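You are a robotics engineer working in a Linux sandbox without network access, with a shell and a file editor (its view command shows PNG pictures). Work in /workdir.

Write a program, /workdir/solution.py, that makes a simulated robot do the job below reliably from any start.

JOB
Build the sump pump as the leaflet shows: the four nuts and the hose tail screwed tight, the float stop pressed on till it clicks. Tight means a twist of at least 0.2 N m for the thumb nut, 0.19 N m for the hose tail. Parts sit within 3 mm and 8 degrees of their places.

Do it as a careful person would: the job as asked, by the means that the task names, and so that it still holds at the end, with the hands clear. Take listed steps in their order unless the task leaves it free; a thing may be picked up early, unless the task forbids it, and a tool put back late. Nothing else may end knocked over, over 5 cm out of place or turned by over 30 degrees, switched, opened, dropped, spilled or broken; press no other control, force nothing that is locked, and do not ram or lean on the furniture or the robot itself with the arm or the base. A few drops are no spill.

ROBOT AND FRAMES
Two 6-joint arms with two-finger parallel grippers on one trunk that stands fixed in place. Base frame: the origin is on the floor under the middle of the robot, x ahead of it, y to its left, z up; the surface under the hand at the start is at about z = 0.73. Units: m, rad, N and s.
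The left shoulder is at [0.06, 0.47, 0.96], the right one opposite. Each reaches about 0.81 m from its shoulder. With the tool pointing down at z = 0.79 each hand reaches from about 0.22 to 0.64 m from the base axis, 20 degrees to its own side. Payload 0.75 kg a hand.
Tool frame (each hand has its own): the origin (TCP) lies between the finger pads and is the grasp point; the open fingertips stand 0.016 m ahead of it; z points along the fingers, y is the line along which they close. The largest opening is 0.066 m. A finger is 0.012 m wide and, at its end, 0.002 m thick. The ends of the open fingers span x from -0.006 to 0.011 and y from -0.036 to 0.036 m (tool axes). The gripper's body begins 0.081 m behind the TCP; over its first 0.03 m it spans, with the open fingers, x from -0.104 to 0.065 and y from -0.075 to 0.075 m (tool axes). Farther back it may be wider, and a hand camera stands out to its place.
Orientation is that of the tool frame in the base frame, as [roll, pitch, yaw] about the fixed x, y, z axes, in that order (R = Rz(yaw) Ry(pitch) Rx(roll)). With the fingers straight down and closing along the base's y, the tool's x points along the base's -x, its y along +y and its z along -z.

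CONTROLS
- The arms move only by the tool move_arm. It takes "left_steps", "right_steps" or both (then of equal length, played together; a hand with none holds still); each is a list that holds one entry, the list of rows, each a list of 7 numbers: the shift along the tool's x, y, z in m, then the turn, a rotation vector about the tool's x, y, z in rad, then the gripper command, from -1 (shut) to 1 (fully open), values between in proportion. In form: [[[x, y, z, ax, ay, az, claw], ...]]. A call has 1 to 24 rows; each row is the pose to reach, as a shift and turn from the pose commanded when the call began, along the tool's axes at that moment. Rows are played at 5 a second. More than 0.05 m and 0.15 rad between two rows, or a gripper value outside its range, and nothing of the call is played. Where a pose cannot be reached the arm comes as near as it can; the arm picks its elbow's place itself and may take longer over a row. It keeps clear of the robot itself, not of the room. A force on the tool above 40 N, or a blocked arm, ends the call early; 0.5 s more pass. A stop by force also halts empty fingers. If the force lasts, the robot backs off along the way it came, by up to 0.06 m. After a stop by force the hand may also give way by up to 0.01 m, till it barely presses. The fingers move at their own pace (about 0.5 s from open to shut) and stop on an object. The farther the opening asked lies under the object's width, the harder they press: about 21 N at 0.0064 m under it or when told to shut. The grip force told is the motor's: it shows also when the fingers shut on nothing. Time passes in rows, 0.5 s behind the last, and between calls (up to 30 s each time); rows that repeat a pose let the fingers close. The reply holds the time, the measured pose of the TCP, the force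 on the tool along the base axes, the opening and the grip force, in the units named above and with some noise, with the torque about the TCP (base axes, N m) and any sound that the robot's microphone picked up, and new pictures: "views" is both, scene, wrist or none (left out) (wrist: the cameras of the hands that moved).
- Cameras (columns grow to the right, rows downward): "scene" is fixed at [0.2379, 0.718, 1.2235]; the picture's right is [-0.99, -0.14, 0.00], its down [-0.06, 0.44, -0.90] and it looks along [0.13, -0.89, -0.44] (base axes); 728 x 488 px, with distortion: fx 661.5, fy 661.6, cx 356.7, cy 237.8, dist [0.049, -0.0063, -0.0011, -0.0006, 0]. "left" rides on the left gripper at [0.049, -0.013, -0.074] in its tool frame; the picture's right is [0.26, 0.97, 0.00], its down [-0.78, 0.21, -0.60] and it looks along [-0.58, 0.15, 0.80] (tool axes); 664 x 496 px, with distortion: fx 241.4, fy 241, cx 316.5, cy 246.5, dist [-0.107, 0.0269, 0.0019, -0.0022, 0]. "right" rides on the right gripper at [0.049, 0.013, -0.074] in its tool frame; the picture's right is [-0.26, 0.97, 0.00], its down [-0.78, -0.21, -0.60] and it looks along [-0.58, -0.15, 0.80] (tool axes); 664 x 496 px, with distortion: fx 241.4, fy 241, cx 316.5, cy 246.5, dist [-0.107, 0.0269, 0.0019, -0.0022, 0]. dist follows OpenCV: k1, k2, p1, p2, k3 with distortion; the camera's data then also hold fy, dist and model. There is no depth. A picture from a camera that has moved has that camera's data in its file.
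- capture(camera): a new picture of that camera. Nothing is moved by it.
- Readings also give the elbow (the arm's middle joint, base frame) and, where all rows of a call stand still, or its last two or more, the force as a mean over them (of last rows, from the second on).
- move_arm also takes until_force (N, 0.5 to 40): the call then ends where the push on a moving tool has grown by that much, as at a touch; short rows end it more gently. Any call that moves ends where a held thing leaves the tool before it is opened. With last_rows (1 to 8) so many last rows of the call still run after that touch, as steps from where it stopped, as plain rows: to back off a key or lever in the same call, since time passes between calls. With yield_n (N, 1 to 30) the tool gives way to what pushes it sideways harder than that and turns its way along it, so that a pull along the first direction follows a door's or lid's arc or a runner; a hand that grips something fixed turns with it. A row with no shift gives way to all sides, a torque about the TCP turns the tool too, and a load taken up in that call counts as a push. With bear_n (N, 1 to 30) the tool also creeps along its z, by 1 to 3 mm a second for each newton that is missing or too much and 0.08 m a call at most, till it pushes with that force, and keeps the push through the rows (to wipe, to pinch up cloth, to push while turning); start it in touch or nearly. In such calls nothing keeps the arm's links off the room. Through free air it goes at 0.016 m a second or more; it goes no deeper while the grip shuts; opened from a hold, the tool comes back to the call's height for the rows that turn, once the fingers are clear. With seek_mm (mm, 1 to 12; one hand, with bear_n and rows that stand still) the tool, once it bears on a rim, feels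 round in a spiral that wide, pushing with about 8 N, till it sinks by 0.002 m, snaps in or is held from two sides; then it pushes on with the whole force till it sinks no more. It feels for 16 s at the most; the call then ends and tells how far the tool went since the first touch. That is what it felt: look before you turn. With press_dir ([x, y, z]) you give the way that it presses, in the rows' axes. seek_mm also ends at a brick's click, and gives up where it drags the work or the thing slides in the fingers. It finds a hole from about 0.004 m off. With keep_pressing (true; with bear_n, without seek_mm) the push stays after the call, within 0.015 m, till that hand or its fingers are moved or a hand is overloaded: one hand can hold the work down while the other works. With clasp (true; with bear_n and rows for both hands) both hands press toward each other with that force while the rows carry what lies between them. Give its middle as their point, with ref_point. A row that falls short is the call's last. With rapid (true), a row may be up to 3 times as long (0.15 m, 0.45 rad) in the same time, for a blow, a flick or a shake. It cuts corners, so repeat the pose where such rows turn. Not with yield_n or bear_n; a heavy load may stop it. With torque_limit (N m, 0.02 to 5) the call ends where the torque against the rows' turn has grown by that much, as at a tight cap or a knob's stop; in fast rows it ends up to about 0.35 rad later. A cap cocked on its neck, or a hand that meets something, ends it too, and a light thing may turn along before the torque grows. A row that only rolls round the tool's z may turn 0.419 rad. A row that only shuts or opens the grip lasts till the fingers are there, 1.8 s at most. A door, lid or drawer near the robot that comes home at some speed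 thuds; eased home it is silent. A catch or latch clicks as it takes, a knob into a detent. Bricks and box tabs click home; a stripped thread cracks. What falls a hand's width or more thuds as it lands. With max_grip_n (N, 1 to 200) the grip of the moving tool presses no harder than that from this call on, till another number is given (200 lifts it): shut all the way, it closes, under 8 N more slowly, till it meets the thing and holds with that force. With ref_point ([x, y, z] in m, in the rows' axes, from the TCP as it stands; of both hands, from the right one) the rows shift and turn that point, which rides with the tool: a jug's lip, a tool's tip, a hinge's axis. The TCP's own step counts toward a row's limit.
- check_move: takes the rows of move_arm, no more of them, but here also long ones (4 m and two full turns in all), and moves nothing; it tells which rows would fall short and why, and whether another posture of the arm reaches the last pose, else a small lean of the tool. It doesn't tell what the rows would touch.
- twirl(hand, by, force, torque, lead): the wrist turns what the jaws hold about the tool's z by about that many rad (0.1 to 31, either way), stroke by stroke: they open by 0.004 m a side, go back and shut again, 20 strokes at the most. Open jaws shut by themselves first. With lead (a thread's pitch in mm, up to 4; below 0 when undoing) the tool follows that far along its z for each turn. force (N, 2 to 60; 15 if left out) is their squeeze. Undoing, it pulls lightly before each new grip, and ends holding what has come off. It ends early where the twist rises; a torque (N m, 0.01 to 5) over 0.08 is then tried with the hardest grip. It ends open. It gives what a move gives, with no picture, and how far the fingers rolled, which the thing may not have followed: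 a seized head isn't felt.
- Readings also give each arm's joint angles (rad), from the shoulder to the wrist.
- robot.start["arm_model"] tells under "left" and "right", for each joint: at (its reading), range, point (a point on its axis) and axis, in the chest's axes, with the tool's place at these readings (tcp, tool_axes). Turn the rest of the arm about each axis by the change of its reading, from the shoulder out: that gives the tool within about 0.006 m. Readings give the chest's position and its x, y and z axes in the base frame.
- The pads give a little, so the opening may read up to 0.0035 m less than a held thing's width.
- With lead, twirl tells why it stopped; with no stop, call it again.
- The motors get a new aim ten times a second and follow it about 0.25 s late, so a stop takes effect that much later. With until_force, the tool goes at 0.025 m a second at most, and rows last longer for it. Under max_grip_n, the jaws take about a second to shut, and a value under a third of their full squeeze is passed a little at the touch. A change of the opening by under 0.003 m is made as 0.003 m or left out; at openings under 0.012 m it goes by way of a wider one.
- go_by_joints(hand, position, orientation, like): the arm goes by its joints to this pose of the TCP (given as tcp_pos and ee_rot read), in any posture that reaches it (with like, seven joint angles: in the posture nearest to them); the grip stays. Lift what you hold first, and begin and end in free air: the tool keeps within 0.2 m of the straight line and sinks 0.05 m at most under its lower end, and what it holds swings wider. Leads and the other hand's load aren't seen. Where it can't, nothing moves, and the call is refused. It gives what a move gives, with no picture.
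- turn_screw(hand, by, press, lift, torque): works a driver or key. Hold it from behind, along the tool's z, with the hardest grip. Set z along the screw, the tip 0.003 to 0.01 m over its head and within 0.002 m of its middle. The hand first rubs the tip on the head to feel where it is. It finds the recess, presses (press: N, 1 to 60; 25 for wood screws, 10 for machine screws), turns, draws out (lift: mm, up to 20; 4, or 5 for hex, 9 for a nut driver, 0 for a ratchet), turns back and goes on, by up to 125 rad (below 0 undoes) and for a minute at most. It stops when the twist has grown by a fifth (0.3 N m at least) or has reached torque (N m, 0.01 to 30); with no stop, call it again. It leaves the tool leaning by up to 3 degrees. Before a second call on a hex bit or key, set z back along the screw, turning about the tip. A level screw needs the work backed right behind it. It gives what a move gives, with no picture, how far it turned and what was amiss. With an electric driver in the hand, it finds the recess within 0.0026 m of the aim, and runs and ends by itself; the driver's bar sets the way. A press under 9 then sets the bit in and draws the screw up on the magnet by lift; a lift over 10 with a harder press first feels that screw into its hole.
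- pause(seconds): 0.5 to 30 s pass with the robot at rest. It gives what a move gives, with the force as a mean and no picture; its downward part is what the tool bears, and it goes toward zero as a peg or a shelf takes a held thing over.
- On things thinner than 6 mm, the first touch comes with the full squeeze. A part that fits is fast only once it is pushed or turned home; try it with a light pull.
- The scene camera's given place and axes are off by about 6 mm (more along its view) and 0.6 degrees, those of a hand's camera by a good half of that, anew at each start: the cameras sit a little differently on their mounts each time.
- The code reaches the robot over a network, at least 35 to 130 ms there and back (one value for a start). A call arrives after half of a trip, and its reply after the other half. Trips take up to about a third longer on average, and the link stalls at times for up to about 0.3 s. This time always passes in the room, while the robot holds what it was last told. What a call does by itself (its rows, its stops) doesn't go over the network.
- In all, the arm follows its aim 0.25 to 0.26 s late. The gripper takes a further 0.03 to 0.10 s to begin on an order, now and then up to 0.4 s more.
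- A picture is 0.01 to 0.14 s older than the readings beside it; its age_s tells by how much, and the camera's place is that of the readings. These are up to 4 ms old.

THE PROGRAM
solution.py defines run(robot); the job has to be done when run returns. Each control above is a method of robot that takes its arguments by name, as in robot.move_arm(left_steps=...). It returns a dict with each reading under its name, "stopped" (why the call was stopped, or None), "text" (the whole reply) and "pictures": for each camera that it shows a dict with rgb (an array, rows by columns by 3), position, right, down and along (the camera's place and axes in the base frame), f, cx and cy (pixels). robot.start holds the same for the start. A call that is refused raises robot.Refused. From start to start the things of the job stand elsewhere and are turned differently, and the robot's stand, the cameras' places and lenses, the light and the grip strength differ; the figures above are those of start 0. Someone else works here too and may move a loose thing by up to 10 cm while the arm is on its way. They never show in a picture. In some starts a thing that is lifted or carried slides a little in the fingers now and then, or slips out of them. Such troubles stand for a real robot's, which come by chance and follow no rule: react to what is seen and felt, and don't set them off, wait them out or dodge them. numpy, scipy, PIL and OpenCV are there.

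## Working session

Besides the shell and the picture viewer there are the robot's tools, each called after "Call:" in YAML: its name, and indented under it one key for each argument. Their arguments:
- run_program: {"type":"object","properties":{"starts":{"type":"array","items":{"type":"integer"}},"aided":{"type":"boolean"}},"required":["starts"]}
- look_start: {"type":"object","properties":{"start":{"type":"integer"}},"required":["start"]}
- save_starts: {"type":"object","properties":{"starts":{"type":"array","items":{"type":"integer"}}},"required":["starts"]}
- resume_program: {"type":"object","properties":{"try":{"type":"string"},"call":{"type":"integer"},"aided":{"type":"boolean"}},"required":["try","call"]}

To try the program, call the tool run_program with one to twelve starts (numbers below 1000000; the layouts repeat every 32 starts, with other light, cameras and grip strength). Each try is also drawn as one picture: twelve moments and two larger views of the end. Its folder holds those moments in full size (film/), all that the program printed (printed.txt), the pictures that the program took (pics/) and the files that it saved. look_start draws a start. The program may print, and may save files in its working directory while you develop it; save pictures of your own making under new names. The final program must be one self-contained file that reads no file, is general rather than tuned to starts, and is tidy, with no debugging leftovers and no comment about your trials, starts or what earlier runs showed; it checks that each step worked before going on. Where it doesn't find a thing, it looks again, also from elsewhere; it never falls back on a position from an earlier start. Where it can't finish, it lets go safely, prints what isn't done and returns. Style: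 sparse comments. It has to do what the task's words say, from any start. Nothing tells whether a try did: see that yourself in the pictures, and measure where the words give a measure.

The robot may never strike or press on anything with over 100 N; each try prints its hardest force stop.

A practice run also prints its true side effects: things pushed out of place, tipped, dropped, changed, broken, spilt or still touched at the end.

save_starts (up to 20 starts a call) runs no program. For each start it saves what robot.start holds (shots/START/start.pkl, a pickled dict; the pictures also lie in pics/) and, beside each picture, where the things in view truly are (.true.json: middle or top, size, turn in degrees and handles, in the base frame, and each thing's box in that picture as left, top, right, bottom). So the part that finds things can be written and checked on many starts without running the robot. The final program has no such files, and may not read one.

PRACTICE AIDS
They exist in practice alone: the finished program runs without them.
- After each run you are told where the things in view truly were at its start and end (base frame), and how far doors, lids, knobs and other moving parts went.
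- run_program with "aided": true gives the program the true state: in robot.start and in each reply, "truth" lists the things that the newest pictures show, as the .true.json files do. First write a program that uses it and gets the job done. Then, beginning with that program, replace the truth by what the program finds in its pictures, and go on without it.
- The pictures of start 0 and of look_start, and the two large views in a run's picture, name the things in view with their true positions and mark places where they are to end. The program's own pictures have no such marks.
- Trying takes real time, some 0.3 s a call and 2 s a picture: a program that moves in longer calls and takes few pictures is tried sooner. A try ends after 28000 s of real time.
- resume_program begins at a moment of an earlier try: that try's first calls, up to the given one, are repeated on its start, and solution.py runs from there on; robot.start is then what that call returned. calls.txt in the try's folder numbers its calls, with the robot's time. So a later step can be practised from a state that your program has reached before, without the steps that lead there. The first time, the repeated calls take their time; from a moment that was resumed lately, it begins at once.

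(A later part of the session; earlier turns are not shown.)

```bash
cd /workdir; cat src/e_hand.py src/f_parts.py
```

```text
# ---------------------------------------------------------------- the hand

OPEN = 0.0661
TIP = np.array([2.7, 0, 16.2]) * MM
PITCH = np.array([0, 1, 1, 0, 1, 0], bool)
# Cross-sections of a finger: z, x from, x to, y from, y to (mm, y counted from the pad).
FINGER = np.array([(16.2, -2.3, 7.7, 0, 1.8), (-25, -15.7, 16.4, 3.5, 18.5), (-38, -22, 19, 4.5, 23),
                   (-50, -28, 29, 5, 24), (-62, -29, 30, 6, 25), (-72, -22, 23, 7, 25)])


def finger_corners(section, width, side):
    z, x0, x1, y0, y1 = section
    return np.array([(x, side * (width / MM / 2 + y), z) for x, y in ((x0, y0), (x1, y0), (x1, y1), (x0, y1))]) * MM


def finger_edges(width):
    shape = Shape()
    for side in (1, -1):
        tip, root = (finger_corners(s, width, side) / MM for s in FINGER[:2])
        shape.line(tip[0], tip[1]).line(tip[0], root[0]).line(tip[2], root[2])
    return shape


def finger_section(z):
    return [np.interp(-z, -FINGER[:, 0], v) for v in FINGER.T]


def finger_depth(view, tool, width):
    """For each pixel the depth at which it meets a finger, rather too near than too far."""
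    depth, slices = np.full(view.free.shape, 9.0, np.float32), []
    levels = np.r_[np.linspace(16.2, -25, 10), -31, -38, -44, -50, -56, -62, -72]
    for side, pair in itertools.product((1, -1), zip(levels, levels[1:])):
        P = np.vstack([finger_corners(finger_section(z), width, side) for z in pair])
        P = P[:, None, None] + np.linspace(0, 1, 4)[:, None] * (P[None, :, None] - P[:, None, None])
        Q = apply(inv(view.T) @ tool, P.reshape(-1, 3))
        slices.append((Q[:, 2].min(), cv2.convexHull(np.round(np.clip(view.lens(Q), -2000, 2000)).astype(np.int32))))
    for near, hull in sorted(slices, key=lambda s: -s[0]):
        cv2.fillConvexPoly(depth, hull, near)
    depth[-45:] = 0
    return cv2.erode(depth, np.ones((5, 5), np.uint8)).astype(np.float16)


@functools.cache
def hand_balls(millimetres):
    """Balls that cover the hand at an opening."""
    balls = []
    for z, side in itertools.product((16.2, 12, 8, 3, -2, -8, -15, -23, -31, -39, -48, -58, -70), (1, -1)):
        c = finger_corners(finger_section(z), millimetres * MM, side)
        for a, b in zip(c, np.roll(c, 1, 0)):
            n = int(norm(b - a) / (0.004 + (16 - z) * 8e-5)) + 1
            balls += [(*(a + (b - a) * k / n) / MM, 0) for k in range(n)]
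    balls += [(x, y, -95, 15) for x in (-11, 11) for y in range(-64, 65, 16)]
    balls += [(0, 0, z, 33) for z in range(-115, -230, -20)]
    balls += [(x, y, -84, 14) for x in (32, 52) for y in (-13, 13)]
    balls += [(x, y, z, 18) for x, z in ((-50, -122), (-72, -118), (-92, -104), (-95, -125)) for y in (-14, 14)]
    return np.array(balls) * MM


def upward(T):
    return T[:3, 2] if T[2, 2] > 0.9 else Z


class Arm:
    """One arm. Poses are true poses: joint offsets and the camera's mount are corrected, friction is led."""

    def __init__(self, robot, name):
        self.robot, self.name = robot, name
        start, side = robot.start, 1 if name == 'left' else -1
        self.shoulder = np.array(start['chest position']) + (0.06, 0.47 * side, 0)
        self.signs = np.array([-side, 1, 1, -side, 1, -side])
        self.offsets = np.zeros(6)
        # Where each joint rests beside its command after a move backward and after a move forward.
        self.lag = np.array([[6, 33, 17, 3, 3, 6], [-6, 8, 1, -3, -1, -6]]) * 1e-3
        self.way = np.ones(6, int)
        self.opening, self.load, self.heard, self.wood = OPEN, None, '', None
        self.read(start)
        self.command, self.synced = self.T, False
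        self.mount = inv(self.T) @ View(start['pictures'][name]).T

    @property
    def q(self):
        return self.reading + self.offsets

    @property
    def T(self):
        return links(self.shoulder, self.q)[0]

    def read(self, reply):
        q = np.array(reply[self.name + '_joint angles'])[[0, 1, 3, 4, 5, 6]] * self.signs
        T = links(self.shoulder, q)[0]
        R = Rotation.from_euler('xyz', reply[self.name + '_ee_rot']).as_matrix()
        weight = np.array([6.0] * 3 + [1.2] * 3)
        J = jacobian(self.shoulder, q, T[:3, 3]) * weight[:, None]
        error = np.r_[reply[self.name + '_tcp_pos'] - T[:3, 3], rotvec(R @ T[:3, :3].T)] * weight
        self.reading = self.aim = q + np.linalg.solve(J.T @ J + np.eye(6), J.T @ error)
        self.width, self.moment = reply[self.name + '_grip_width'], np.array(reply[self.name + '_moment'])
        self.heard += str(reply.get('heard', ''))
        self.reply = reply  #D

    def sync(self):
        """Make the commanded pose known by naming it outright."""
        T = links(self.shoulder, np.clip(self.reading - self.lag.mean(0), LOW, HIGH - 0.01))[0]
        self.read(self.robot.go_by_joints(hand=self.name, position=T[:3, 3].tolist(),
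                                          orientation=Rotation.from_matrix(T[:3, :3]).as_euler('xyz').tolist()))
        self.command, self.synced = T, True

    def send(self, poses, openings, **options):
        rows = [[*gap(self.command, T).tolist(), float(2 * w / OPEN - 1)] for T, w in zip(poses, openings)]
        reply = self.robot.move_arm(**{self.name + '_steps': [rows]}, **options)
        self.read(reply)
        self.command, self.opening = poses[-1], openings[-1]
        note(self, reply)  #D
        if reply['stopped'] or 'out of reach' in reply['text']:
            self.command, self.synced = links(self.shoulder, self.reading)[0], False
            raise Trouble(f"the {self.name} arm: {reply['stopped'] or 'out of reach'}")

    def play(self, path, opening=None, touching=False, **options):
        """Move through joint angles, with one opening or one for each. In free air the friction is learnt anew."""
        if np.isnan(path).any():
            raise Trouble(f'the {self.name} arm cannot reach a pose')
        aim, poses, openings, moving = self.aim, [self.command], [], np.zeros(6, bool)
        for q, width in zip(np.asarray(path) - self.offsets,
                            np.broadcast_to(self.opening if opening is None else opening, len(path))):
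            far = abs(q - aim) > 0.0012
            self.way, aim, moving = np.where(far, q > aim, self.way), np.where(far, q, aim), moving | far
            order = q - np.where(moving | touching & PITCH, self.lag[self.way, range(6)], self.lag.mean(0))
            order[1:3] = min(order[1], HIGH[1] - 0.003), max(order[2], CRANK + 0.15)
            last, x = poses[-1], gap(poses[-1], links(self.shoulder, order)[0])
            n = int(max(norm(x[:3]) / 0.048, norm(x[3:]) / 0.145) / (3 if options.get('rapid') else 1)) + 1
            poses += [last @ step(x * k / n) for k in range(1, n + 1)]
            openings += [min(width, OPEN)] * n
        for k in range(0, len(openings), 24):
            self.send(poses[k + 1:k + 25], openings[k:k + 24], **options)
        if touching:
            self.aim = np.where(moving | PITCH, aim, self.aim)
        elif self.synced:
            error = np.clip(self.reading - q, -0.02, 0.02) * moving
            self.lag[self.way, range(6)] += 0.35 * error
            self.lag[1 - self.way, range(6)] += 0.15 * error

    def clasp(self, opening, **options):
        """Move only the fingers."""
        aim = self.aim
        self.send([self.command] * 2, [min(opening, OPEN)] * 2, **options)
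        self.aim = aim

    def line(self, T, pace):
        start = self.T
        x = gap(start, T)
        n = int(max(norm(x[:3]) / pace, norm(x[3:]) / (4 * pace))) + 1
        return solve(self.shoulder, np.array([start @ step(x * k / n) for k in range(1, n + 1)]))

    def go(self, T, pace=0.02, **options):
        self.play(self.line(T, pace), **options)

    def rise(self, height, pace=0.007):
        """Go straight up, as far as the arm reaches."""
        path = self.line(lifted(self.T, height), pace)
        path = path[np.cumprod(path[:, 2] > CRANK + 0.16) > 0]
        if len(path):
            self.play(path)

    def height(self, goal):
        """How far the load is above a pose."""
        return (self.T @ self.load.held - goal)[:3, 3] @ upward(goal)

    def over(self, goal, height):
        """The tool's pose that holds the load so far above a pose."""
        return shift(upward(goal) * height) @ goal @ inv(self.load.held)

    def settle(self, T, point=TIP, within=0.0005, tries=3, pace=0.006):
        """Go to a pose and correct until a point of the hand is there."""
        for _ in range(tries):
            self.go(T, pace)
            if norm((apply(self.T, point) - apply(T, point)) * (1, 1, 0.4)) < within:
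                break

    def balls(self):
        """Balls that cover the hand and what it holds."""
        if self.load:
            return np.vstack([hand_balls(int(self.width / MM)), skin_balls(self.load.kind.shape, self.load.held)])
        return hand_balls(round(self.opening / MM))

    def route(self, goal, things, margin=0.015):
        """A way for the joints that keeps the hand off the things, over higher and higher detours."""
        balls, ends = self.balls(), (self.q, goal)

        def room(q):
            return clearance(moved(links(self.shoulder, q)[0], balls), things, margin)

        def raised(q, height):
            T = lifted(links(self.shoulder, q)[0], height)
            inward = unit((self.shoulder - T[:3, 3]) * (1, 1, 0))
            for back in np.arange(0, 0.2, 0.005):
                if strain(self.shoulder, shift(inward * back) @ T) < np.inf:
                    return solve(self.shoulder, shift(inward * back) @ T)
            return q

        spots = [(links(self.shoulder, q)[0][:3, 3], room(q) - 0.003) for q in ends]
        top = max(p[2] for p, _ in spots)
        best = (-np.inf, None)
        for height in (None, 0, 0.02, 0.05, 0.08, 0.12, 0.17):
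            stops = [] if height is None else [raised(q, top + height - p[2]) for q, (p, _) in zip(ends, spots)]
            stops, path = [ends[0], *stops, ends[1]], []
            for a, b in zip(stops, stops[1:]):
                x = gap(links(self.shoulder, a)[0], links(self.shoulder, b)[0])
                n = int(max(norm(x[:3]) / 0.012, abs(b - a).max() / 0.06)) + 1
                path += [a + (b - a) * k / n for k in range(1, n + 1)]
            worst = 0
            for q in path:
                p = links(self.shoulder, q)[0][:3, 3]
                need = min(margin, *(gap0 + 0.15 * norm(p - p0) for p0, gap0 in spots))
                worst = min(worst, room(q) - need)
                if worst < best[0]:
                    break
            best = max(best, (worst, path), key=lambda b: b[0])
            if worst == 0:
                break
        if best[0] < -0.01:
            raise Trouble(f'the {self.name} arm finds no free way')
        return best[1]

    def travel(self, T, things, opening=None):
        goal = solve(self.shoulder, T)
        if np.isnan(goal).any():
            raise Trouble(f'the {self.name} arm cannot reach a pose')
        if not self.synced:
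            self.sync()
        self.opening = max(self.opening, opening or 0)
        path = self.route(goal, things)
        n = len(path)
        self.play([path[k] for k in range(n) if k < 1 or k >= n - 2 or (n - k) % 2 == 0] + path[-1:], opening)

    def viewpoint(self, point, things, distance, along=-Z, spins=range(0, 360, 20)):
        """The handiest tool pose that shows a point above the fingers from about this direction, or None."""
        ray = self.mount[:3, :3] @ unit([0, -0.5, 1])
        out = unit((point - self.shoulder) * (1, 1, 0))
        q0, options = self.q, []
        for lean, spin in itertools.product((0, 0.15, 0.3, 0.5, 0.75, 1.1), spins):
            v = unit(along + lean * out)
            R = rot(v * spin * DEG) @ rot(swing(-Z, v)) @ rot(Z * heading(out)) @ DOWN @ rot(swing(ray, Z))
            T = pose(R, point - v * distance - R @ self.mount[:3, 3])
            if strain(self.shoulder, T) < np.inf:
                q = solve(self.shoulder, T)
                options.append((5 * lean + 0.3 * abs(q - q0).max() + 0.3 * abs(q[3]), T))
        for _, T in sorted(options, key=lambda o: o[0]):
            if clearance(moved(T, self.balls()), things) > 0.015:
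                return T

    def picture(self):
        view = View(self.robot.capture(camera=self.name)['pictures'][self.name], self.T @ self.mount)
        view.arm, view.reading, view.width = self, self.reading, self.width
        view.free = finger_depth(view, self.T, self.width)
        return view

    def find_fingers(self, view):
        """Correct the camera's mount by where the fingertips show."""
        bare = copy.copy(view)
        bare.T, bare.free = self.mount, np.full_like(view.free, 9)
        shape, sigma = finger_edges(view.width), [0.005] * 3 + [0.004] * 3
        best = max((fit([bare], shape, shift(d), sigma, (12, 8, 5, 3, 2, 1, 1), np.eye(4))
                    for d in np.vstack([np.zeros(3), np.eye(3), -np.eye(3)]) * 0.005), key=lambda f: f.score)
        if best.score > 0.7:
            self.mount = inv(best.T) @ self.mount
        return best.score > 0.7


# ---------------------------------------------------------------- the pump's parts

TABLE, BOARD, PLATE = 0.730, 0.742, 0.754
BOARD_HALF = np.array([0.16, 0.4])
STUDS = [(47, 47), (-47, 47), (-47, -47), (47, -47)]
ROD, OUTLET = (-98, 0), (88, 0)
TILTS = (0, 12, -12, 24, -24, 36, -36, 48, -48, 60, -60, 75, -75, 90, -90, 110, -110, 135, -135)


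def foot_shape():
    s = Shape().block((-5, 0), (120, 68), -12, 0).frame((-5, 0), (119.4, 67.4), -0.8, 0.5)
    s.frame((0, -56), (30.2, 6.1), 0.1).frame((90, -34), (18.1, 6.1), 0.1)
    s.tube(24.6, 0, 17.2, 4.4).ring(24.6, 17.2).ring(4.4, 17.2)
    for at in STUDS:
        s.drum(7.8, 0, 17.2, at=at).drum(2.7, 17.2, 59.5, at=at, ends=(0, 0)).ring(2, 60.7, at)
    s.drum(9, 0, 7, at=ROD).drum(4, 7, 82, at=ROD, ends=(0, 0.5)).drum(2.8, 82, 92, at=ROD, ends=(0, 1))
    return s


def add_lugs(s, radius, height, bore, half, rib):
    for at in STUDS:
        yaw = heading(at)
        R = rot(Z * yaw)
        s.drum(radius, 0, height, bore, at, ends=(0.4, 1)).block((R @ (46, 0, 0))[:2], (14, half), 0, rib, yaw)
        for y, (z, w) in itertools.product((half, -half), ((0.5, 0.4), (rib, 1))):
            s.line(R @ (37, y, z), R @ (57, y, z), w)
    return s


def casing_shape():
    s = Shape().tube(36, 0, 23.6, 30).tube(36, 0, 19.1, 24.8).tube(36, 0, 3, 14.8).wall(36, 0, 23.6).ring(36, 1, w=0.4)
    s.ring(36, 23.6).ring(29.9, 23.6).ring(24.8, 19.1).ring(14.8, 3).ring(29.9, 19.1, w=0.4).ring(24.8, 3, w=0.4)
    s.tube(18, 0, 33, 10.3, OUTLET).wall(18, 0, 33, OUTLET).drum(15.8, 33, 43.7, 10.3, OUTLET, ends=(0, 1))
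    s.block((53, 0), (19, 11.8), 0, 15.3)
    for y, z in itertools.product((11.8, -11.8), (1, 15.3)):
        s.line((36, y, z), (72, y, z), 0.5)
    return add_lugs(s, 8.9, 23.9, 3.4, 4, 20.9)


def motor_shape():
    s = Shape().drum(35.8, 0, 6, ends=(0.4, 0.7)).drum(28.9, 6, 62, ends=(1, 0)).drum(28.9, 62, 73.6, ends=(1, 0.7))
    return add_lugs(s.tube(25, 0, 77.9).ring(25, 77.9, w=0.7).ring(9, 78), 10.8, 5.8, 3.5, 8.2, 5.8)


def grip(width, z, at=(0, 0), azimuth=0, cost=0.0):
    """Where the fingertips take a part: they close along its y, turned by the azimuth (mm, degrees)."""
    return pose(rot(Z * azimuth * DEG), np.array([*at, z]) * MM), width * MM, cost


class Kind:
    """A sort of part. Its origin is the middle of its underside; a round one may be turned about its z at will."""

    def __init__(self, name, paint, shape, grips, round=True, number=1, rack=None, two_way=False):
        self.name, self.paint, self.shape, self.round, self.number = name, paint, shape, round, number
        low, high = shape.bounds()
        self.height, self.radius = high[2], abs(np.r_[low[:2], high[:2]]).max()
        shape.middle = Z * self.height / 2
        self.grips, self.rack, self.two_way = grips, rack, two_way
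        self.racked = rack and Group([(shape, np.eye(4)), (rack[1], np.eye(4))])

    def shown(self, held):
        """The share of its edges that the hand's camera sees in front of the fingers; 0 if it is too near."""
        eye = apply(inv(held), (0.049, 0, -0.074))
        P, _, weight = self.shape.outline(eye, 0.006)
        x, y, z = (apply(held, P) - (0.049, 0, -0.074)).T
        seen = (x > -0.46 * z) & (x < 0.15 * z) & (abs(y) < 1.1 * z) & ~self.shape.hides(eye, P)
        return weight @ seen / weight.sum() * (self.shape.distance(eye[None])[0] > 0.035)

    def grasps(self):
        """Poses of the tool on the part, each with the width between the fingers and a cost."""
        grasps = []
        for (G, width, cost), tilt in itertools.product(self.grips, TILTS if self.round else TILTS[:9]):
            deeper = np.interp(abs(tilt), (48, 75), (0, 0.003))
            tool = G @ pose(rot(Y * tilt * DEG) @ DOWN) @ shift(Z * deeper - TIP)
            shown = 1 if self.round else self.shown(inv(tool))
            balls = moved(tool, hand_balls(round(width / MM) + 2))
            if shown > 0.15 and clearance(balls, [(self.shape, np.eye(4))]) > 0:
                grasps.append((tool, width, cost + abs(tilt) / 40 + 2 * max(0, 1 - shown / 0.3)))
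        return grasps


class Part:
    """held: its pose in a hand; place: its pose on the foot, once fitted; unsure: it has to be looked at again."""

    def __init__(self, kind, T):
        self.kind, self.T, self.shape = kind, T, kind.shape
        self.arm = self.held = self.place = None
        self.unsure = self.lost = False
        self.score = self.width = self.relays = 0

    @property
    def body(self):
        return self.kind.shape, self.T

    @property
    def middle(self):
        return apply(self.T, self.kind.shape.middle)


FOOT = Kind('pump foot', GREY, foot_shape(), [], round=False)
SHAFT = Kind('ceramic shaft', GREY | WOOD | GLARE, Shape().drum(4, 0, 74, ends=(0.5, 0.5)), [grip(8, 52)], two_way=True,
             rack=(0.0002, Shape().drum(10.7, 0, 11.3, ends=(0.5, 0.5))))
SCREEN = Kind('inlet screen', GREY, Shape().drum(28.9, 0, 17, 27.1, ends=(0.5, 1)), [grip(57.8, 7)], two_way=True)
BUSH = Kind('thrust bush', YELLOW | GLARE, Shape().drum(8.4, 0, 9, 5.2, ends=(0.5, 1)), [grip(16.8, 3.5)], two_way=True)
CASING = Kind('pump casing', BLUE, casing_shape(),
              [grip(8, 10, np.multiply(at, 0.7), heading(at) / DEG) for at in STUDS]
              + [grip(11.2, 11, at, a + flip, 0.2) for at, a in (((0, 30.4), 0), ((0, -30.4), 0), ((-30.4, 0), 90))
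                 for flip in (0, 180)]
              + [grip(17.8, 13, at, heading(at) / DEG + a, 0.2) for at in STUDS for a in (0, 25, -25, 50, -50)]
              + [grip(36, 22, OUTLET, a, 0.4) for a in (0, 30, -30, 60, -60)], round=False)
IMPELLER = Kind('impeller', GREY, Shape().tube(21.9, 0, 9).ring(21.9, 1.5).drum(12.4, 14.4, 42.3, ends=(1, 0.7))
                .tube(11.15, 0, 44, 4.2).ring(11.15, 44, w=0.7).ring(4.2, 44),
                [grip(24.8, 28), grip(24.8, 35, cost=0.3)])
SEAL = Kind('casing seal', RED, Shape().tube(29.3, 1.6, 3.4, 24.5).tube(27.8, 0, 5, 26)
            .ring(26.9, 2.5, cord=2.65).ring(26.9, 2.5, cord=-2.65), [grip(5, 1, (0, 27)), grip(5, 1, (0, -27))], two_way=True,
            rack=(0.010, Shape().block((0, 17), (28, 5), -10, 0).block((0, -17), (28, 5), -10, 0)))
MOTOR = Kind('pump motor', DARK, motor_shape(), [grip(57.8, 48, azimuth=a) for a in range(0, 360, 15)], round=False)
WASHER = Kind('stud washer', GREY, Shape().tube(8.9, 0, 2, 3.5).ring(8.9, 2).ring(3.55, 2).ring(8.9, 0, w=0.3),
              [grip(17.8, -3), grip(17.8, 0.3, cost=0.5)], number=4, two_way=True, rack=(0.008, Shape().tube(5.5, -8, 0).tube(2.7, 0, 4)))
NUT = Kind('thumb nut', YELLOW | GLARE, Shape().drum(12.75, 4, 14, 3.2, ends=(0.7, 1)).drum(7, 0, 4, 3.2, ends=(1, 0)), [grip(25.5, 7)], number=4)
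VALVE = Kind('check valve', RED, Shape().tube(9.7, 0, 3).ring(9.7, 2.7).drum(4.8, 3, 33.8, ends=(0.3, 0.7)),
             [grip(9.6, 26)])
TAIL = Kind('hose tail', GREY, Shape().drum(20.6, 0, 16.6, ends=(0.7, 1)).tube(10.5, 16.6, 22).ring(10.5, 16.6, w=0.4)
            .tube(11.25, 22, 48, 7.8).wall(12.1, 22, 44, w=0.6).ring(11.25, 48).ring(7.8, 48),
            [grip(41, 7), grip(22.6, 30, cost=0.5)])
FLOAT = Kind('switch float', YELLOW, Shape().drum(21, 4.5, 31, ends=(0.7, 0.7)).tube(16, 0, 36.2, 4.6)
             .ring(16, 36.2).ring(6.35, 36.2).ring(16, 0).ring(6.35, 0),
             [grip(42, 17), grip(42, 26, cost=0.3)])
STOP = Kind('float stop', GREEN, Shape().drum(8.9, 0, 13.6, ends=(0.7, 0.5)).tube(7, 0, 15.8).ring(7, 15.8, w=0.7).ring(3.3, 0),
            [grip(17.8, 6)])
```

```bash
cd /workdir; cat src/c_vision.py src/g_find.py
```

```text
# ---------------------------------------------------------------- pictures

WOOD, BLUE, GREEN, RED, YELLOW, GLARE, GREY, DARK = (1 << k for k in range(8))


def chroma(rgb):
    """Logarithms of red over green, of green and of blue over green."""
    tone = np.log(rgb + np.float32(4))
    return tone - tone[..., 1:2] * np.float32([1, 0, 1])


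def paints(rgb, wood):
    """The colour classes of pixels, one bit each, judged against the wood as that camera shows it."""
    red, light, blue = np.moveaxis(chroma(rgb) - wood, -1, 0)
    grey = (abs(red + 0.18) < 0.13) & (abs(blue - 0.27) < 0.17)
    classes = ((abs(red) < 0.1) & (abs(blue) < 0.12), (blue > 0.48) & (red < -0.25), (red < -0.42) & (blue < 0.4),
               red > 0.33, (blue < -0.2) & (abs(red) < 0.3), (light > 0.45) & (red < -0.09) & (blue < 0.22), grey,
               grey & (light < -0.45))
    return sum(c.astype(np.uint8) << k for k, c in enumerate(classes))


def edge_field(rgb):
    """Edges as complex numbers: their size is up to 1, their angle twice that of the edge's normal."""
    tone = np.log(rgb + np.float32(30))
    tone = 2 * tone - tone.mean(-1, keepdims=True)
    gx, gy = (cv2.Sobel(tone, -1, *d, scale=1 / 8) for d in ((1, 0), (0, 1)))
    field = (gx * gx - gy * gy).mean(-1) + 2j * (gx * gy).mean(-1)
    return field / (cv2.dilate(abs(field), np.ones((3, 3))) + 0.022 ** 2)


class View:
    """A picture, the pose of its camera and, for each pixel, how far it sees before it meets the hand."""

    def __init__(self, pic, T=None):
        self.tone = cv2.GaussianBlur(np.asarray(pic['rgb']).astype(np.uint16) * 64, (0, 0), 0.6)
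        self.rgb = np.asarray(pic['rgb'])  #D
        self.number = pic.get('number')  #D
        self.f = np.array([pic['f'], pic.get('fy', pic['f'])])
        self.c = np.array([pic['cx'], pic['cy']])
        self.dist = np.array(pic.get('dist', [0.0] * 5), float)
        u, _, v = np.linalg.svd(np.array([pic['right'], pic['down'], pic['along']], float).T)
        self.T = pose(u @ v, pic['position']) if T is None else T
        self.size = np.array(self.tone.shape[1::-1])
        self.free = np.full(self.tone.shape[:2], 9.0, np.float16)

    def paint(self):
        bits = paints(self.tone / np.float32(64), self.arm.wood)
        return bits | np.roll(bits, 1, 0) | np.roll(bits, -1, 0) | np.roll(bits, 1, 1) | np.roll(bits, -1, 1)

    def field(self):
        return ndimage.gaussian_filter(edge_field(self.tone / np.float32(64)), 0.9) * (self.free > 1)

    def pick(self, image, uv):
        k = np.clip(uv + 0.5, 0, self.size - 1).astype(int)
        return image[k[..., 1], k[..., 0]]

    def lens(self, Q):
        z = np.maximum(Q[..., 2], 1e-4)
        x, y = np.clip(Q[..., 0] / z, -4, 4), np.clip(Q[..., 1] / z, -4, 4)
        k1, k2, p1, p2 = self.dist[:4]
        r2 = x * x + y * y
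        s = 1 + r2 * (k1 + k2 * r2)
        return np.stack([x * s + 2 * p1 * x * y + p2 * (r2 + 2 * x * x),
                         y * s + 2 * p2 * x * y + p1 * (r2 + 2 * y * y)], -1) * self.f + self.c

    def project(self, P):
        return self.lens(apply(inv(self.T), P))

    def rays(self, uv):
        K = np.array([[self.f[0], 0, self.c[0]], [0, self.f[1], self.c[1]], [0, 0, 1]])
        n = cv2.undistortPointsIter(np.asarray(uv, float).reshape(-1, 1, 2), K, self.dist, None, None, (3, 30, 1e-6))
        return unit(np.c_[n[:, 0], np.ones(len(n))]) @ self.T[:3, :3].T

    def at_height(self, uv, z):
        r, eye = self.rays(uv), self.T[:3, 3]
        return eye + r * (z - eye[2]) / np.minimum(r[:, 2:], -1e-3)

    def shows(self, uv, margin=3, depth=1.0):
        inside = ((uv >= margin) & (uv < self.size - 1 - margin)).all(-1)
        return inside & (self.pick(self.free, uv) > depth)

    def sees(self, P, bodies=()):
        """Which points show in the picture, hidden neither by the hand nor by the bodies."""
        Q = apply(inv(self.T), P)
        ok = self.shows(self.lens(Q), 3, Q[:, 2]) & (Q[:, 2] > 0.01)
        for shape, T in bodies:
            ok[ok] = ~shape.hides(apply(inv(T), self.T[:3, 3]), apply(inv(T), P[ok]))
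        return ok

    def colours(self, uv):
        flat = np.asarray(uv, np.float32).reshape(-1, 2)
        grid = np.resize(flat, (len(flat) // 512 + 1, 512, 2))
        out = cv2.remap(self.tone, grid, None, cv2.INTER_LINEAR, borderMode=cv2.BORDER_REPLICATE)
        return out.reshape(-1, 3)[:len(flat)].reshape(*np.shape(uv)[:-1], 3) / np.float32(64)


class Outline:
    """The visible edge points of a shape at a pose, and how they move across themselves as the pose changes."""

    def __init__(self, view, shape, T, others=(), spacing=3.0):
        C = inv(view.T) @ T
        eye = inv(C)[:3, 3]
        P, tangent, weight = shape.outline(eye, spacing * norm(eye - shape.middle) / view.f[0])
        ok = view.sees(apply(T, P), [(shape, T), *others])
        self.index = np.flatnonzero(ok)  #D
        self.P, self.weight, self.Q = P[ok], weight[ok], apply(C, P[ok])
        self.uv = view.lens(self.Q)
        self.slope = slope = np.stack([view.lens(self.Q + 1e-5 * a) - self.uv for a in C[:3, :3].T], -1) / 1e-5
        self.along = unit(np.einsum('nij,nj->ni', slope, tangent[ok]))
        self.normal = self.along[:, ::-1] * [1, -1]
        g = np.einsum('ni,nij->nj', self.normal, slope)
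        self.J = np.c_[g, np.cross(self.P, g)]


class Edges(Outline):
    """An outline with the picture's edge strength across each of its points."""

    def __init__(self, view, shape, T, reach, others=()):
        super().__init__(view, shape, T, others)
        self.d = np.arange(-reach, reach + 0.1, 0.5)
        across = np.r_[self.d[0] - [1, 0.5], self.d, self.d[-1] + [0.5, 1]]
        grid = (self.uv[:, None, None] + across[:, None, None] * self.normal[:, None, None]
                + np.array([-2.0, -1, 0, 1, 2])[:, None] * self.along[:, None, None])
        tone = view.colours(grid).mean(2) + 45
        tone /= tone.mean(1, keepdims=True)
        change = (tone[:, 4:] - tone[:, :-4] + 2 * (tone[:, 3:-1] - tone[:, 1:-3])) / 4
        grey = change.mean(-1)
        S = np.sqrt(grey ** 2 + 4 * ((change - grey[..., None]) ** 2).mean(-1))
        S *= view.shows(grid[:, 2:-2, 2], 1, self.Q[:, 2:])
        lo, mid, hi = S[:, :-2], S[:, 1:-1], S[:, 2:]
        contrast = mid / tone[:, 3:-3].mean(-1)
        self.peak = ((mid > lo) & (mid >= hi) & (lo > 0) & (hi > 0)) * contrast ** 2 / (contrast ** 2 + 0.03 ** 2)
        self.peak *= np.sqrt(mid / (ndimage.maximum_filter1d(S, 13, axis=1)[:, 1:-1] + 1e-9))
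        self.where = self.d[1:-1] + 0.25 * (hi - lo) / np.maximum(2 * mid - lo - hi, 1e-9) * (self.peak > 0)

    def match(self, expected, spread):
        """Where each point's edge probably lies, and how sure that is."""
        p = self.peak * np.exp(-0.5 * ((self.where - expected[:, None]) / spread) ** 2)
        s = p.sum(1)
        return (p * self.where).sum(1) / (s + 1e-9), s / (s + 0.15)

    def support(self, tolerance=0.8):
        if not len(self.P):
            return np.zeros(0)
        return (self.peak * np.exp(-0.5 * (self.where / tolerance) ** 2)).max(1)


class Fit:
    """A pose found in pictures: score is the mean support of its edges, count their number, cov its covariance."""

    def __init__(self, T, score, count, cov):
        self.T, self.score, self.count, self.cov = T, score, count, cov
        self.p, self.axis = T[:3, 3], T[:3, 2]


def fit(views, shape, T, sigma, spreads=(4, 2, 1), prior=None, others=()):
    """Lay a shape on the pictures' edges. sigma (six values or a covariance): how far it may stray from the prior."""
    prior = T if prior is None else prior
    sigma = np.asarray(sigma, float)
    info = np.diag(sigma ** -2.0) if sigma.ndim == 1 else np.linalg.inv(sigma)
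    H = info
    for spread in spreads:
        edges = [e for e in (Edges(v, shape, T, int(2.5 * spread + 2), others) for v in views) if len(e.P)]
        if not edges:
            break
        x, off = np.zeros(6), gap(prior, T)
        for s in spread * np.array([1, 1, 0.85, 0.7, 0.6]):
            H, b = info.copy(), -info @ off
            for e in edges:
                d, sure = e.match(e.J @ x, s)
                w = e.weight * sure / (1 + s * s)
                H += e.J.T @ (e.J * w[:, None])
                b += e.J.T @ (w * d)
            x = np.linalg.solve(H, b)
        T = T @ step(x)
    edges = [Edges(v, shape, T, 4, others) for v in views]
    count = sum(e.weight.sum() for e in edges)
    return Fit(T, sum(e.weight @ e.support() for e in edges) / (count + 4), count, np.linalg.inv(H))


# ---------------------------------------------------------------- finding parts

SURE = 0.6
SLAB = Shape().block((0, 0), BOARD_HALF / MM - 3, -12, -1)
PITCH_XY = 0.002
GRID = np.stack(np.meshgrid(np.arange(0.12, 0.8, PITCH_XY), np.arange(-0.8, 0.56, PITCH_XY), [BOARD + 0.005],
                            indexing='ij'), -1)[:, :, 0]


def cells(P):
    """Where points lie in the grid."""
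    return np.clip((P[:, :2] - GRID[0, 0, :2]) / PITCH_XY + 0.5, 0, np.subtract(GRID.shape[:2], 1)).astype(np.int32)


def worth(view, P):
    """How well a picture shows points: best from near and from straight above."""
    away = view.T[:3, 3] - P
    return view.sees(P) * unit(away)[:, 2] ** 3 / (away ** 2).sum(1)


class Map:
    """What several pictures show of the bench, seen from above: for each colour its share and its edges."""

    def __init__(self, views):
        P = GRID.reshape(-1, 3)
        self.layers, total = np.zeros((8, len(P), 4), np.float32), np.full(len(P), 1e-3, np.float32)
        for view in views:
            k = np.flatnonzero(np.linalg.norm(P - view.T[:3, 3], axis=1) < 2 * (view.T[2, 3] - BOARD))
            uv, w = view.project(P[k]), worth(view, P[k]) ** 2
            x, y = ((view.project(P[k] + a * 1e-4) - uv) @ [1, 1j] for a in (X, Y))
            edge, paint = view.pick(view.field, uv), view.pick(view.paint, uv)
            normal = np.sqrt(edge).conj()
            turned = abs(edge) * np.exp(2j * np.arctan2((normal * y).real, (normal * x).real))
            total[k] += w
            for bit, layer in enumerate(self.layers):
                m = (paint >> bit) % 2 > 0
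                layer[k[m]] += np.c_[w, w * abs(edge), w * turned.real, w * turned.imag][m]
        self.layers = (self.layers / total[:, None]).reshape(8, *GRID.shape[:2], 4)
        self.seen = total.reshape(GRID.shape[:2]) > 0.05

    def layer(self, paint):
        return sum(layer for bit, layer in enumerate(self.layers) if paint >> bit & 1)

    def board(self):
        """The pose of the wooden board."""
        wood = self.layer(WOOD)[..., 0] * self.seen - 0.5 * self.seen
        u, v = np.meshgrid(np.arange(-120, 121), np.arange(-230, 231), indexing='ij')
        options = []
        for yaw in np.arange(-10, 10.1, 0.7) * DEG:
            out = np.maximum(abs(u * np.cos(yaw) + v * np.sin(yaw)) - BOARD_HALF[0] / PITCH_XY,
                             abs(v * np.cos(yaw) - u * np.sin(yaw)) - BOARD_HALF[1] / PITCH_XY) - 0.5
            kernel = np.clip(-out, -1, 1) * (abs(out) < 12)
            match = cv2.filter2D(wood, -1, kernel.astype(np.float32), borderType=cv2.BORDER_CONSTANT)
            x, y, _ = GRID.reshape(-1, 3)[match.argmax()]
            options.append((match.max(), pose(rot(Z * yaw), (x, y, BOARD))))
        return max(options, key=lambda o: o[0])[1]

    def spots(self, kind, allowed):
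        """Where edges that border on a part's colour run every way, the likeliest place first."""
        r = int(min(kind.radius + 0.003, 0.04) / PITCH_XY)
        disc = cv2.getStructuringElement(cv2.MORPH_ELLIPSE, (2 * r + 1, 2 * r + 1)) / np.float32(np.pi * r * r)
        layer = cv2.GaussianBlur(self.layer(kind.paint) * allowed[..., None], (0, 0), 1 + r / 6)
        share, amount, c, s = cv2.split(cv2.filter2D(layer, -1, disc))
        cue = (amount - np.hypot(c, s)) * (1 if kind.round else share) * allowed
        peaks = (cue == ndimage.maximum_filter(cue, r + 3)) & (cue > max(0.002, 0.1 * cue.max()))
        return GRID[peaks][np.argsort(-cue[peaks])]


def sweep(views, kind, shape, T, reach, others, plane=(X, Y)):
    """Slide a part along a plane to where it matches edges and colours best: its score, and its pose in each view.

    The first view leads; the others may disagree with it by some millimetres.
    """
    n = int(min(reach / 0.0016, 13))
    u = np.linspace(-reach, reach, 2 * n + 1)
    moves = np.stack(np.meshgrid(u, u), -1).reshape(-1, 2) @ plane
    middle, skin = apply(T, kind.shape.middle), kind.shape.skin()
    skin = apply(T, skin[::len(skin) // 24 + 1])
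    scores = []
    for view in views:
        line = Outline(view, shape, T, others, np.clip(kind.radius / 0.005, 4, 12))
        field = view.pick(view.field, line.uv[:, None] + moves @ T[:3, :3] @ line.slope.transpose(0, 2, 1))
        edges = (line.weight * (line.normal @ [1, -1j]) ** 2 @ field).real
        slide = view.project(middle + moves) - view.project(middle)
        colours = view.pick(view.paint, view.project(skin[view.sees(skin, others)])[:, None] + slide) & kind.paint > 0
        scores.append(edges * (0.3 + colours.sum(0) / (len(colours) + 1)) - 0.15 * line.weight.sum())
    size = 2 * int(0.006 * n / reach) + 1
    total = scores[0] + sum(ndimage.maximum_filter(s.reshape(len(u), -1), size).ravel() for s in scores[1:])
    near = abs(moves - moves[total.argmax()]).max(1) < 0.0061
    return total.max(), [shift(moves[np.where(near, s, -np.inf).argmax()]) @ T for s in scores]


def attitudes(kind, tipped):
    """The ways a part may be turned as it rests."""
    if not kind.round:
        return [rot(Z * a * DEG) for a in range(0, 90 if kind is MOTOR else 360, 6)]
    if not tipped:
        return [np.eye(3)]
    leans = (18, 8), (35, 12), (55, 12), (90, 20), (180, 1 - kind.two_way)
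    return [rot(rot(Z * 2 * np.pi * k / n) @ X * tilt * DEG) for tilt, n in leans for k in range(n)]


def colour_share(view, kind, T, others):
    skin = apply(T, kind.shape.skin())
    match = view.pick(view.paint, view.project(skin[view.sees(skin, others)])) & kind.paint > 0
    return match.sum() / (len(match) + 1)


def resting(kind, R, point, floor):
    centre = kind.shape.middle if kind.round else 0 * Z
    return pose(R, [*(point - R @ centre)[:2], floor - (kind.shape.skin() @ R[2]).min()])


def occluders(views, kind, point, bodies):
    """The bodies that may hide something of a part near a point."""
    def between(eye, shape, T):
        lo, hi = shape.bounds()
        c = apply(T, (lo + hi) / 2)
        u = np.clip((c - eye) @ (point - eye) / norm(point - eye) ** 2, 0, 1)
        return norm(eye + u * (point - eye) - c) < norm(hi - lo) / 2 + 1.2 * kind.radius + kind.height / 2
    return [body for body in bodies if any(between(v.T[:3, 3], *body) for v in views)]


def beyond(board, P):
    """How far points lie outside the board's outline."""
    return (abs(apply(inv(board), P)[..., :2]) - BOARD_HALF).max(-1)


def best_views(views, point, radius, number):
    around = point + 0.7 * radius * np.vstack([X, -X, Y, -Y])
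    worths = np.array([worth(v, around).mean() for v in views])
    return [views[k] for k in np.argsort(-worths)[:number] if worths[k] > 0.12 * worths.max()]


class Match:
    """A part's pose as found: score is the mean support of its edges, gain how much of the pictures it explains."""

    def __init__(self, kind, T, score, gain, racked):
        self.T, self.score, self.gain, self.racked = T, score, gain, racked
        self.middle = apply(T, kind.shape.middle)


def match(views, kind, point, board, bodies, reach, tipped=False, racked=False):
    """The pose near a point that explains the pictures best, or None."""
    views, out = best_views(views, point, kind.radius, 3), beyond(board, point)
    others = occluders(views, kind, point, bodies)
    edge = abs(out) < 0.6 * kind.radius + 0.01
    floors = [TABLE, BOARD] if edge and kind.round else [TABLE if out > 0.015 else BOARD]
    if any(shape is FOOT.shape and shape.distance(apply(inv(T), [[*point[:2], PLATE - 0.006]]))[0] < 0
           for shape, T in others) and kind.round:
        floors = [PLATE]
    rests = [resting(kind, R, point, floor) for R in attitudes(kind, tipped)
             for floor in floors[:1 if 0.1 < R[2, 2] < 0.999 else 2]]
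    if racked:
        rests = [resting(kind, np.eye(3), point, BOARD + kind.rack[0])]
    shape, screens = kind.racked if racked else kind.shape, others + [(SLAB, board)] * int(out > 0)
    options = sorted((sweep(views, kind, shape, T, reach, screens) for T in rests if views), key=lambda o: -o[0])
    best, lean = None, 0.1 if tipped or (edge and not kind.round) else 0.015
    for _, poses in [o for o in options[:4] if o[0] > max(0.7 * options[0][0], 0)]:
        sigma = [0.002] * 3 + [lean, lean, 0.01 if kind.round else 0.1]
        fits = [fit(views[:1], shape, poses[0], sigma, (2.5, 1.5, 1) if kind.round else (6, 4, 2.5, 1.5, 1), None, screens)]
        T = fits[0].T
        fits += [fit([v], shape, P @ inv(poses[0]) @ T, [0.002] * 3 + [0.02] * 3, (2, 1.5, 1), None, screens)
                 for v, P in zip(views[1:], poses[1:])]
        count = sum(f.count + 1 for f in fits)
        score = sum(f.count * f.score * min(1, 0.4 + colour_share(v, kind, f.T, screens))
                    for f, v in zip(fits, views)) / count
        gain = count * (score - 0.3 - tipped * (0.02 if T[2, 2] > -0.5 else 0.06))
        if score > 0.3 and (best is None or gain > best.gain) and clearance(skin_balls(kind.shape, T), others) > -0.006:
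            best = Match(kind, T, score, gain, racked)
    return best


def find(views, chart, board, kind, number, bodies, racked, strayed=False):
    """Matches for parts of a kind that are not among the bodies, the best first; it stops at so many sure ones."""
    local = apply(inv(board), GRID)
    allowed = (beyond(board, GRID) < (0.15 if strayed else 0.065)) & (local[..., 0] > -BOARD_HALF[0] - 0.062)
    allowed &= (local[..., 0] < BOARD_HALF[0] + 0.008) | (abs(local[..., 1]) > 0.25)
    for shape, T in bodies:
        lo, hi = shape.bounds()
        near = np.linalg.norm(GRID - apply(T, (lo + hi) / 2), axis=-1) < norm(hi - lo) / 2 + 0.01
        for height in (0.014,) if strayed else (0, 0.008):
            allowed[near] &= shape.distance(apply(inv(T), GRID[near] + Z * height)) > 0.005
    found, reach = [], max(0.008 + 0.25 * kind.radius + 0.15 * kind.height, 0.02 * (kind in (SHAFT, SCREEN)))

    def apart(point, matches):
        return all(norm((point - m.middle)[:2]) > max(kind.radius, 0.014) for m in matches)

    def sure():
        return [m for m in found if m.score > SURE]

    def attempt(point, tipped=False):
        new = match(views, kind, point, board, bodies, reach, tipped, racked)
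        options = sorted(found + [new] * bool(new), key=lambda m: -m.gain)
        found.clear()
        for m in options:
            if apart(m.middle, found):
                found.append(m)

    def tile(point):
        near = best_views(views, point, kind.radius, 2)
        T = resting(kind, np.eye(3), point, BOARD + (kind.rack[0] if racked else 0))
        shape = kind.racked if racked else kind.shape
        return sweep(near, kind, shape, T, reach, occluders(near, kind, point, bodies)) if near else (0, [T])

    points = []
    for spot in chart.spots(kind, allowed)[:3 * number + 5]:
        eye = max(views, key=lambda v: worth(v, spot[None])[0]).T[:3, 3]
        points.append(spot + (eye - spot) * min(kind.height * 0.7, 0.05 if kind is SHAFT else 0.01) / (eye[2] - spot[2]))
        if len(sure()) < number and apart(points[-1], sure()):
            attempt(points[-1])
    if len(sure()) < number and kind in (SHAFT, SCREEN):
        tiles = GRID[::17, ::17][(allowed & chart.seen & (beyond(board, GRID) < 0.015))[::17, ::17]]
        for _, poses in sorted(map(tile, tiles), key=lambda t: -t[0])[:3]:
            attempt(poses[0][:3, 3])
    for rank, point in enumerate(points if kind.round and not racked else []):
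        edgy = beyond(board, point) > -0.6 * kind.radius - 0.005 and not apart(point, found[:number])
        if edgy or (len(sure()) < number and apart(point, sure()) and rank < 2 * number + 2):
            attempt(point, tipped=True)
    return sorted(found, key=lambda m: -m.score)


def label_proof(view, T, bodies):
    """How much a picture speaks for the motor's blue label lying where this pose has it."""
    a, z = (g.ravel() for g in np.meshgrid(np.linspace(-125, -55, 12) * DEG, np.linspace(0.024, 0.047, 6)))
    normal = np.c_[np.cos(a), np.sin(a), 0 * a]
    P = apply(T, normal * 0.0292 + np.outer(z, Z))
    facing = (unit(view.T[:3, 3] - P) * (normal @ T[:3, :3].T)).sum(1)
    blue = view.pick(view.paint, view.project(P)) & BLUE > 0
    return (view.sees(P, bodies) * np.clip(2 * facing - 0.4, 0, 1)) @ (blue - 0.25)
```

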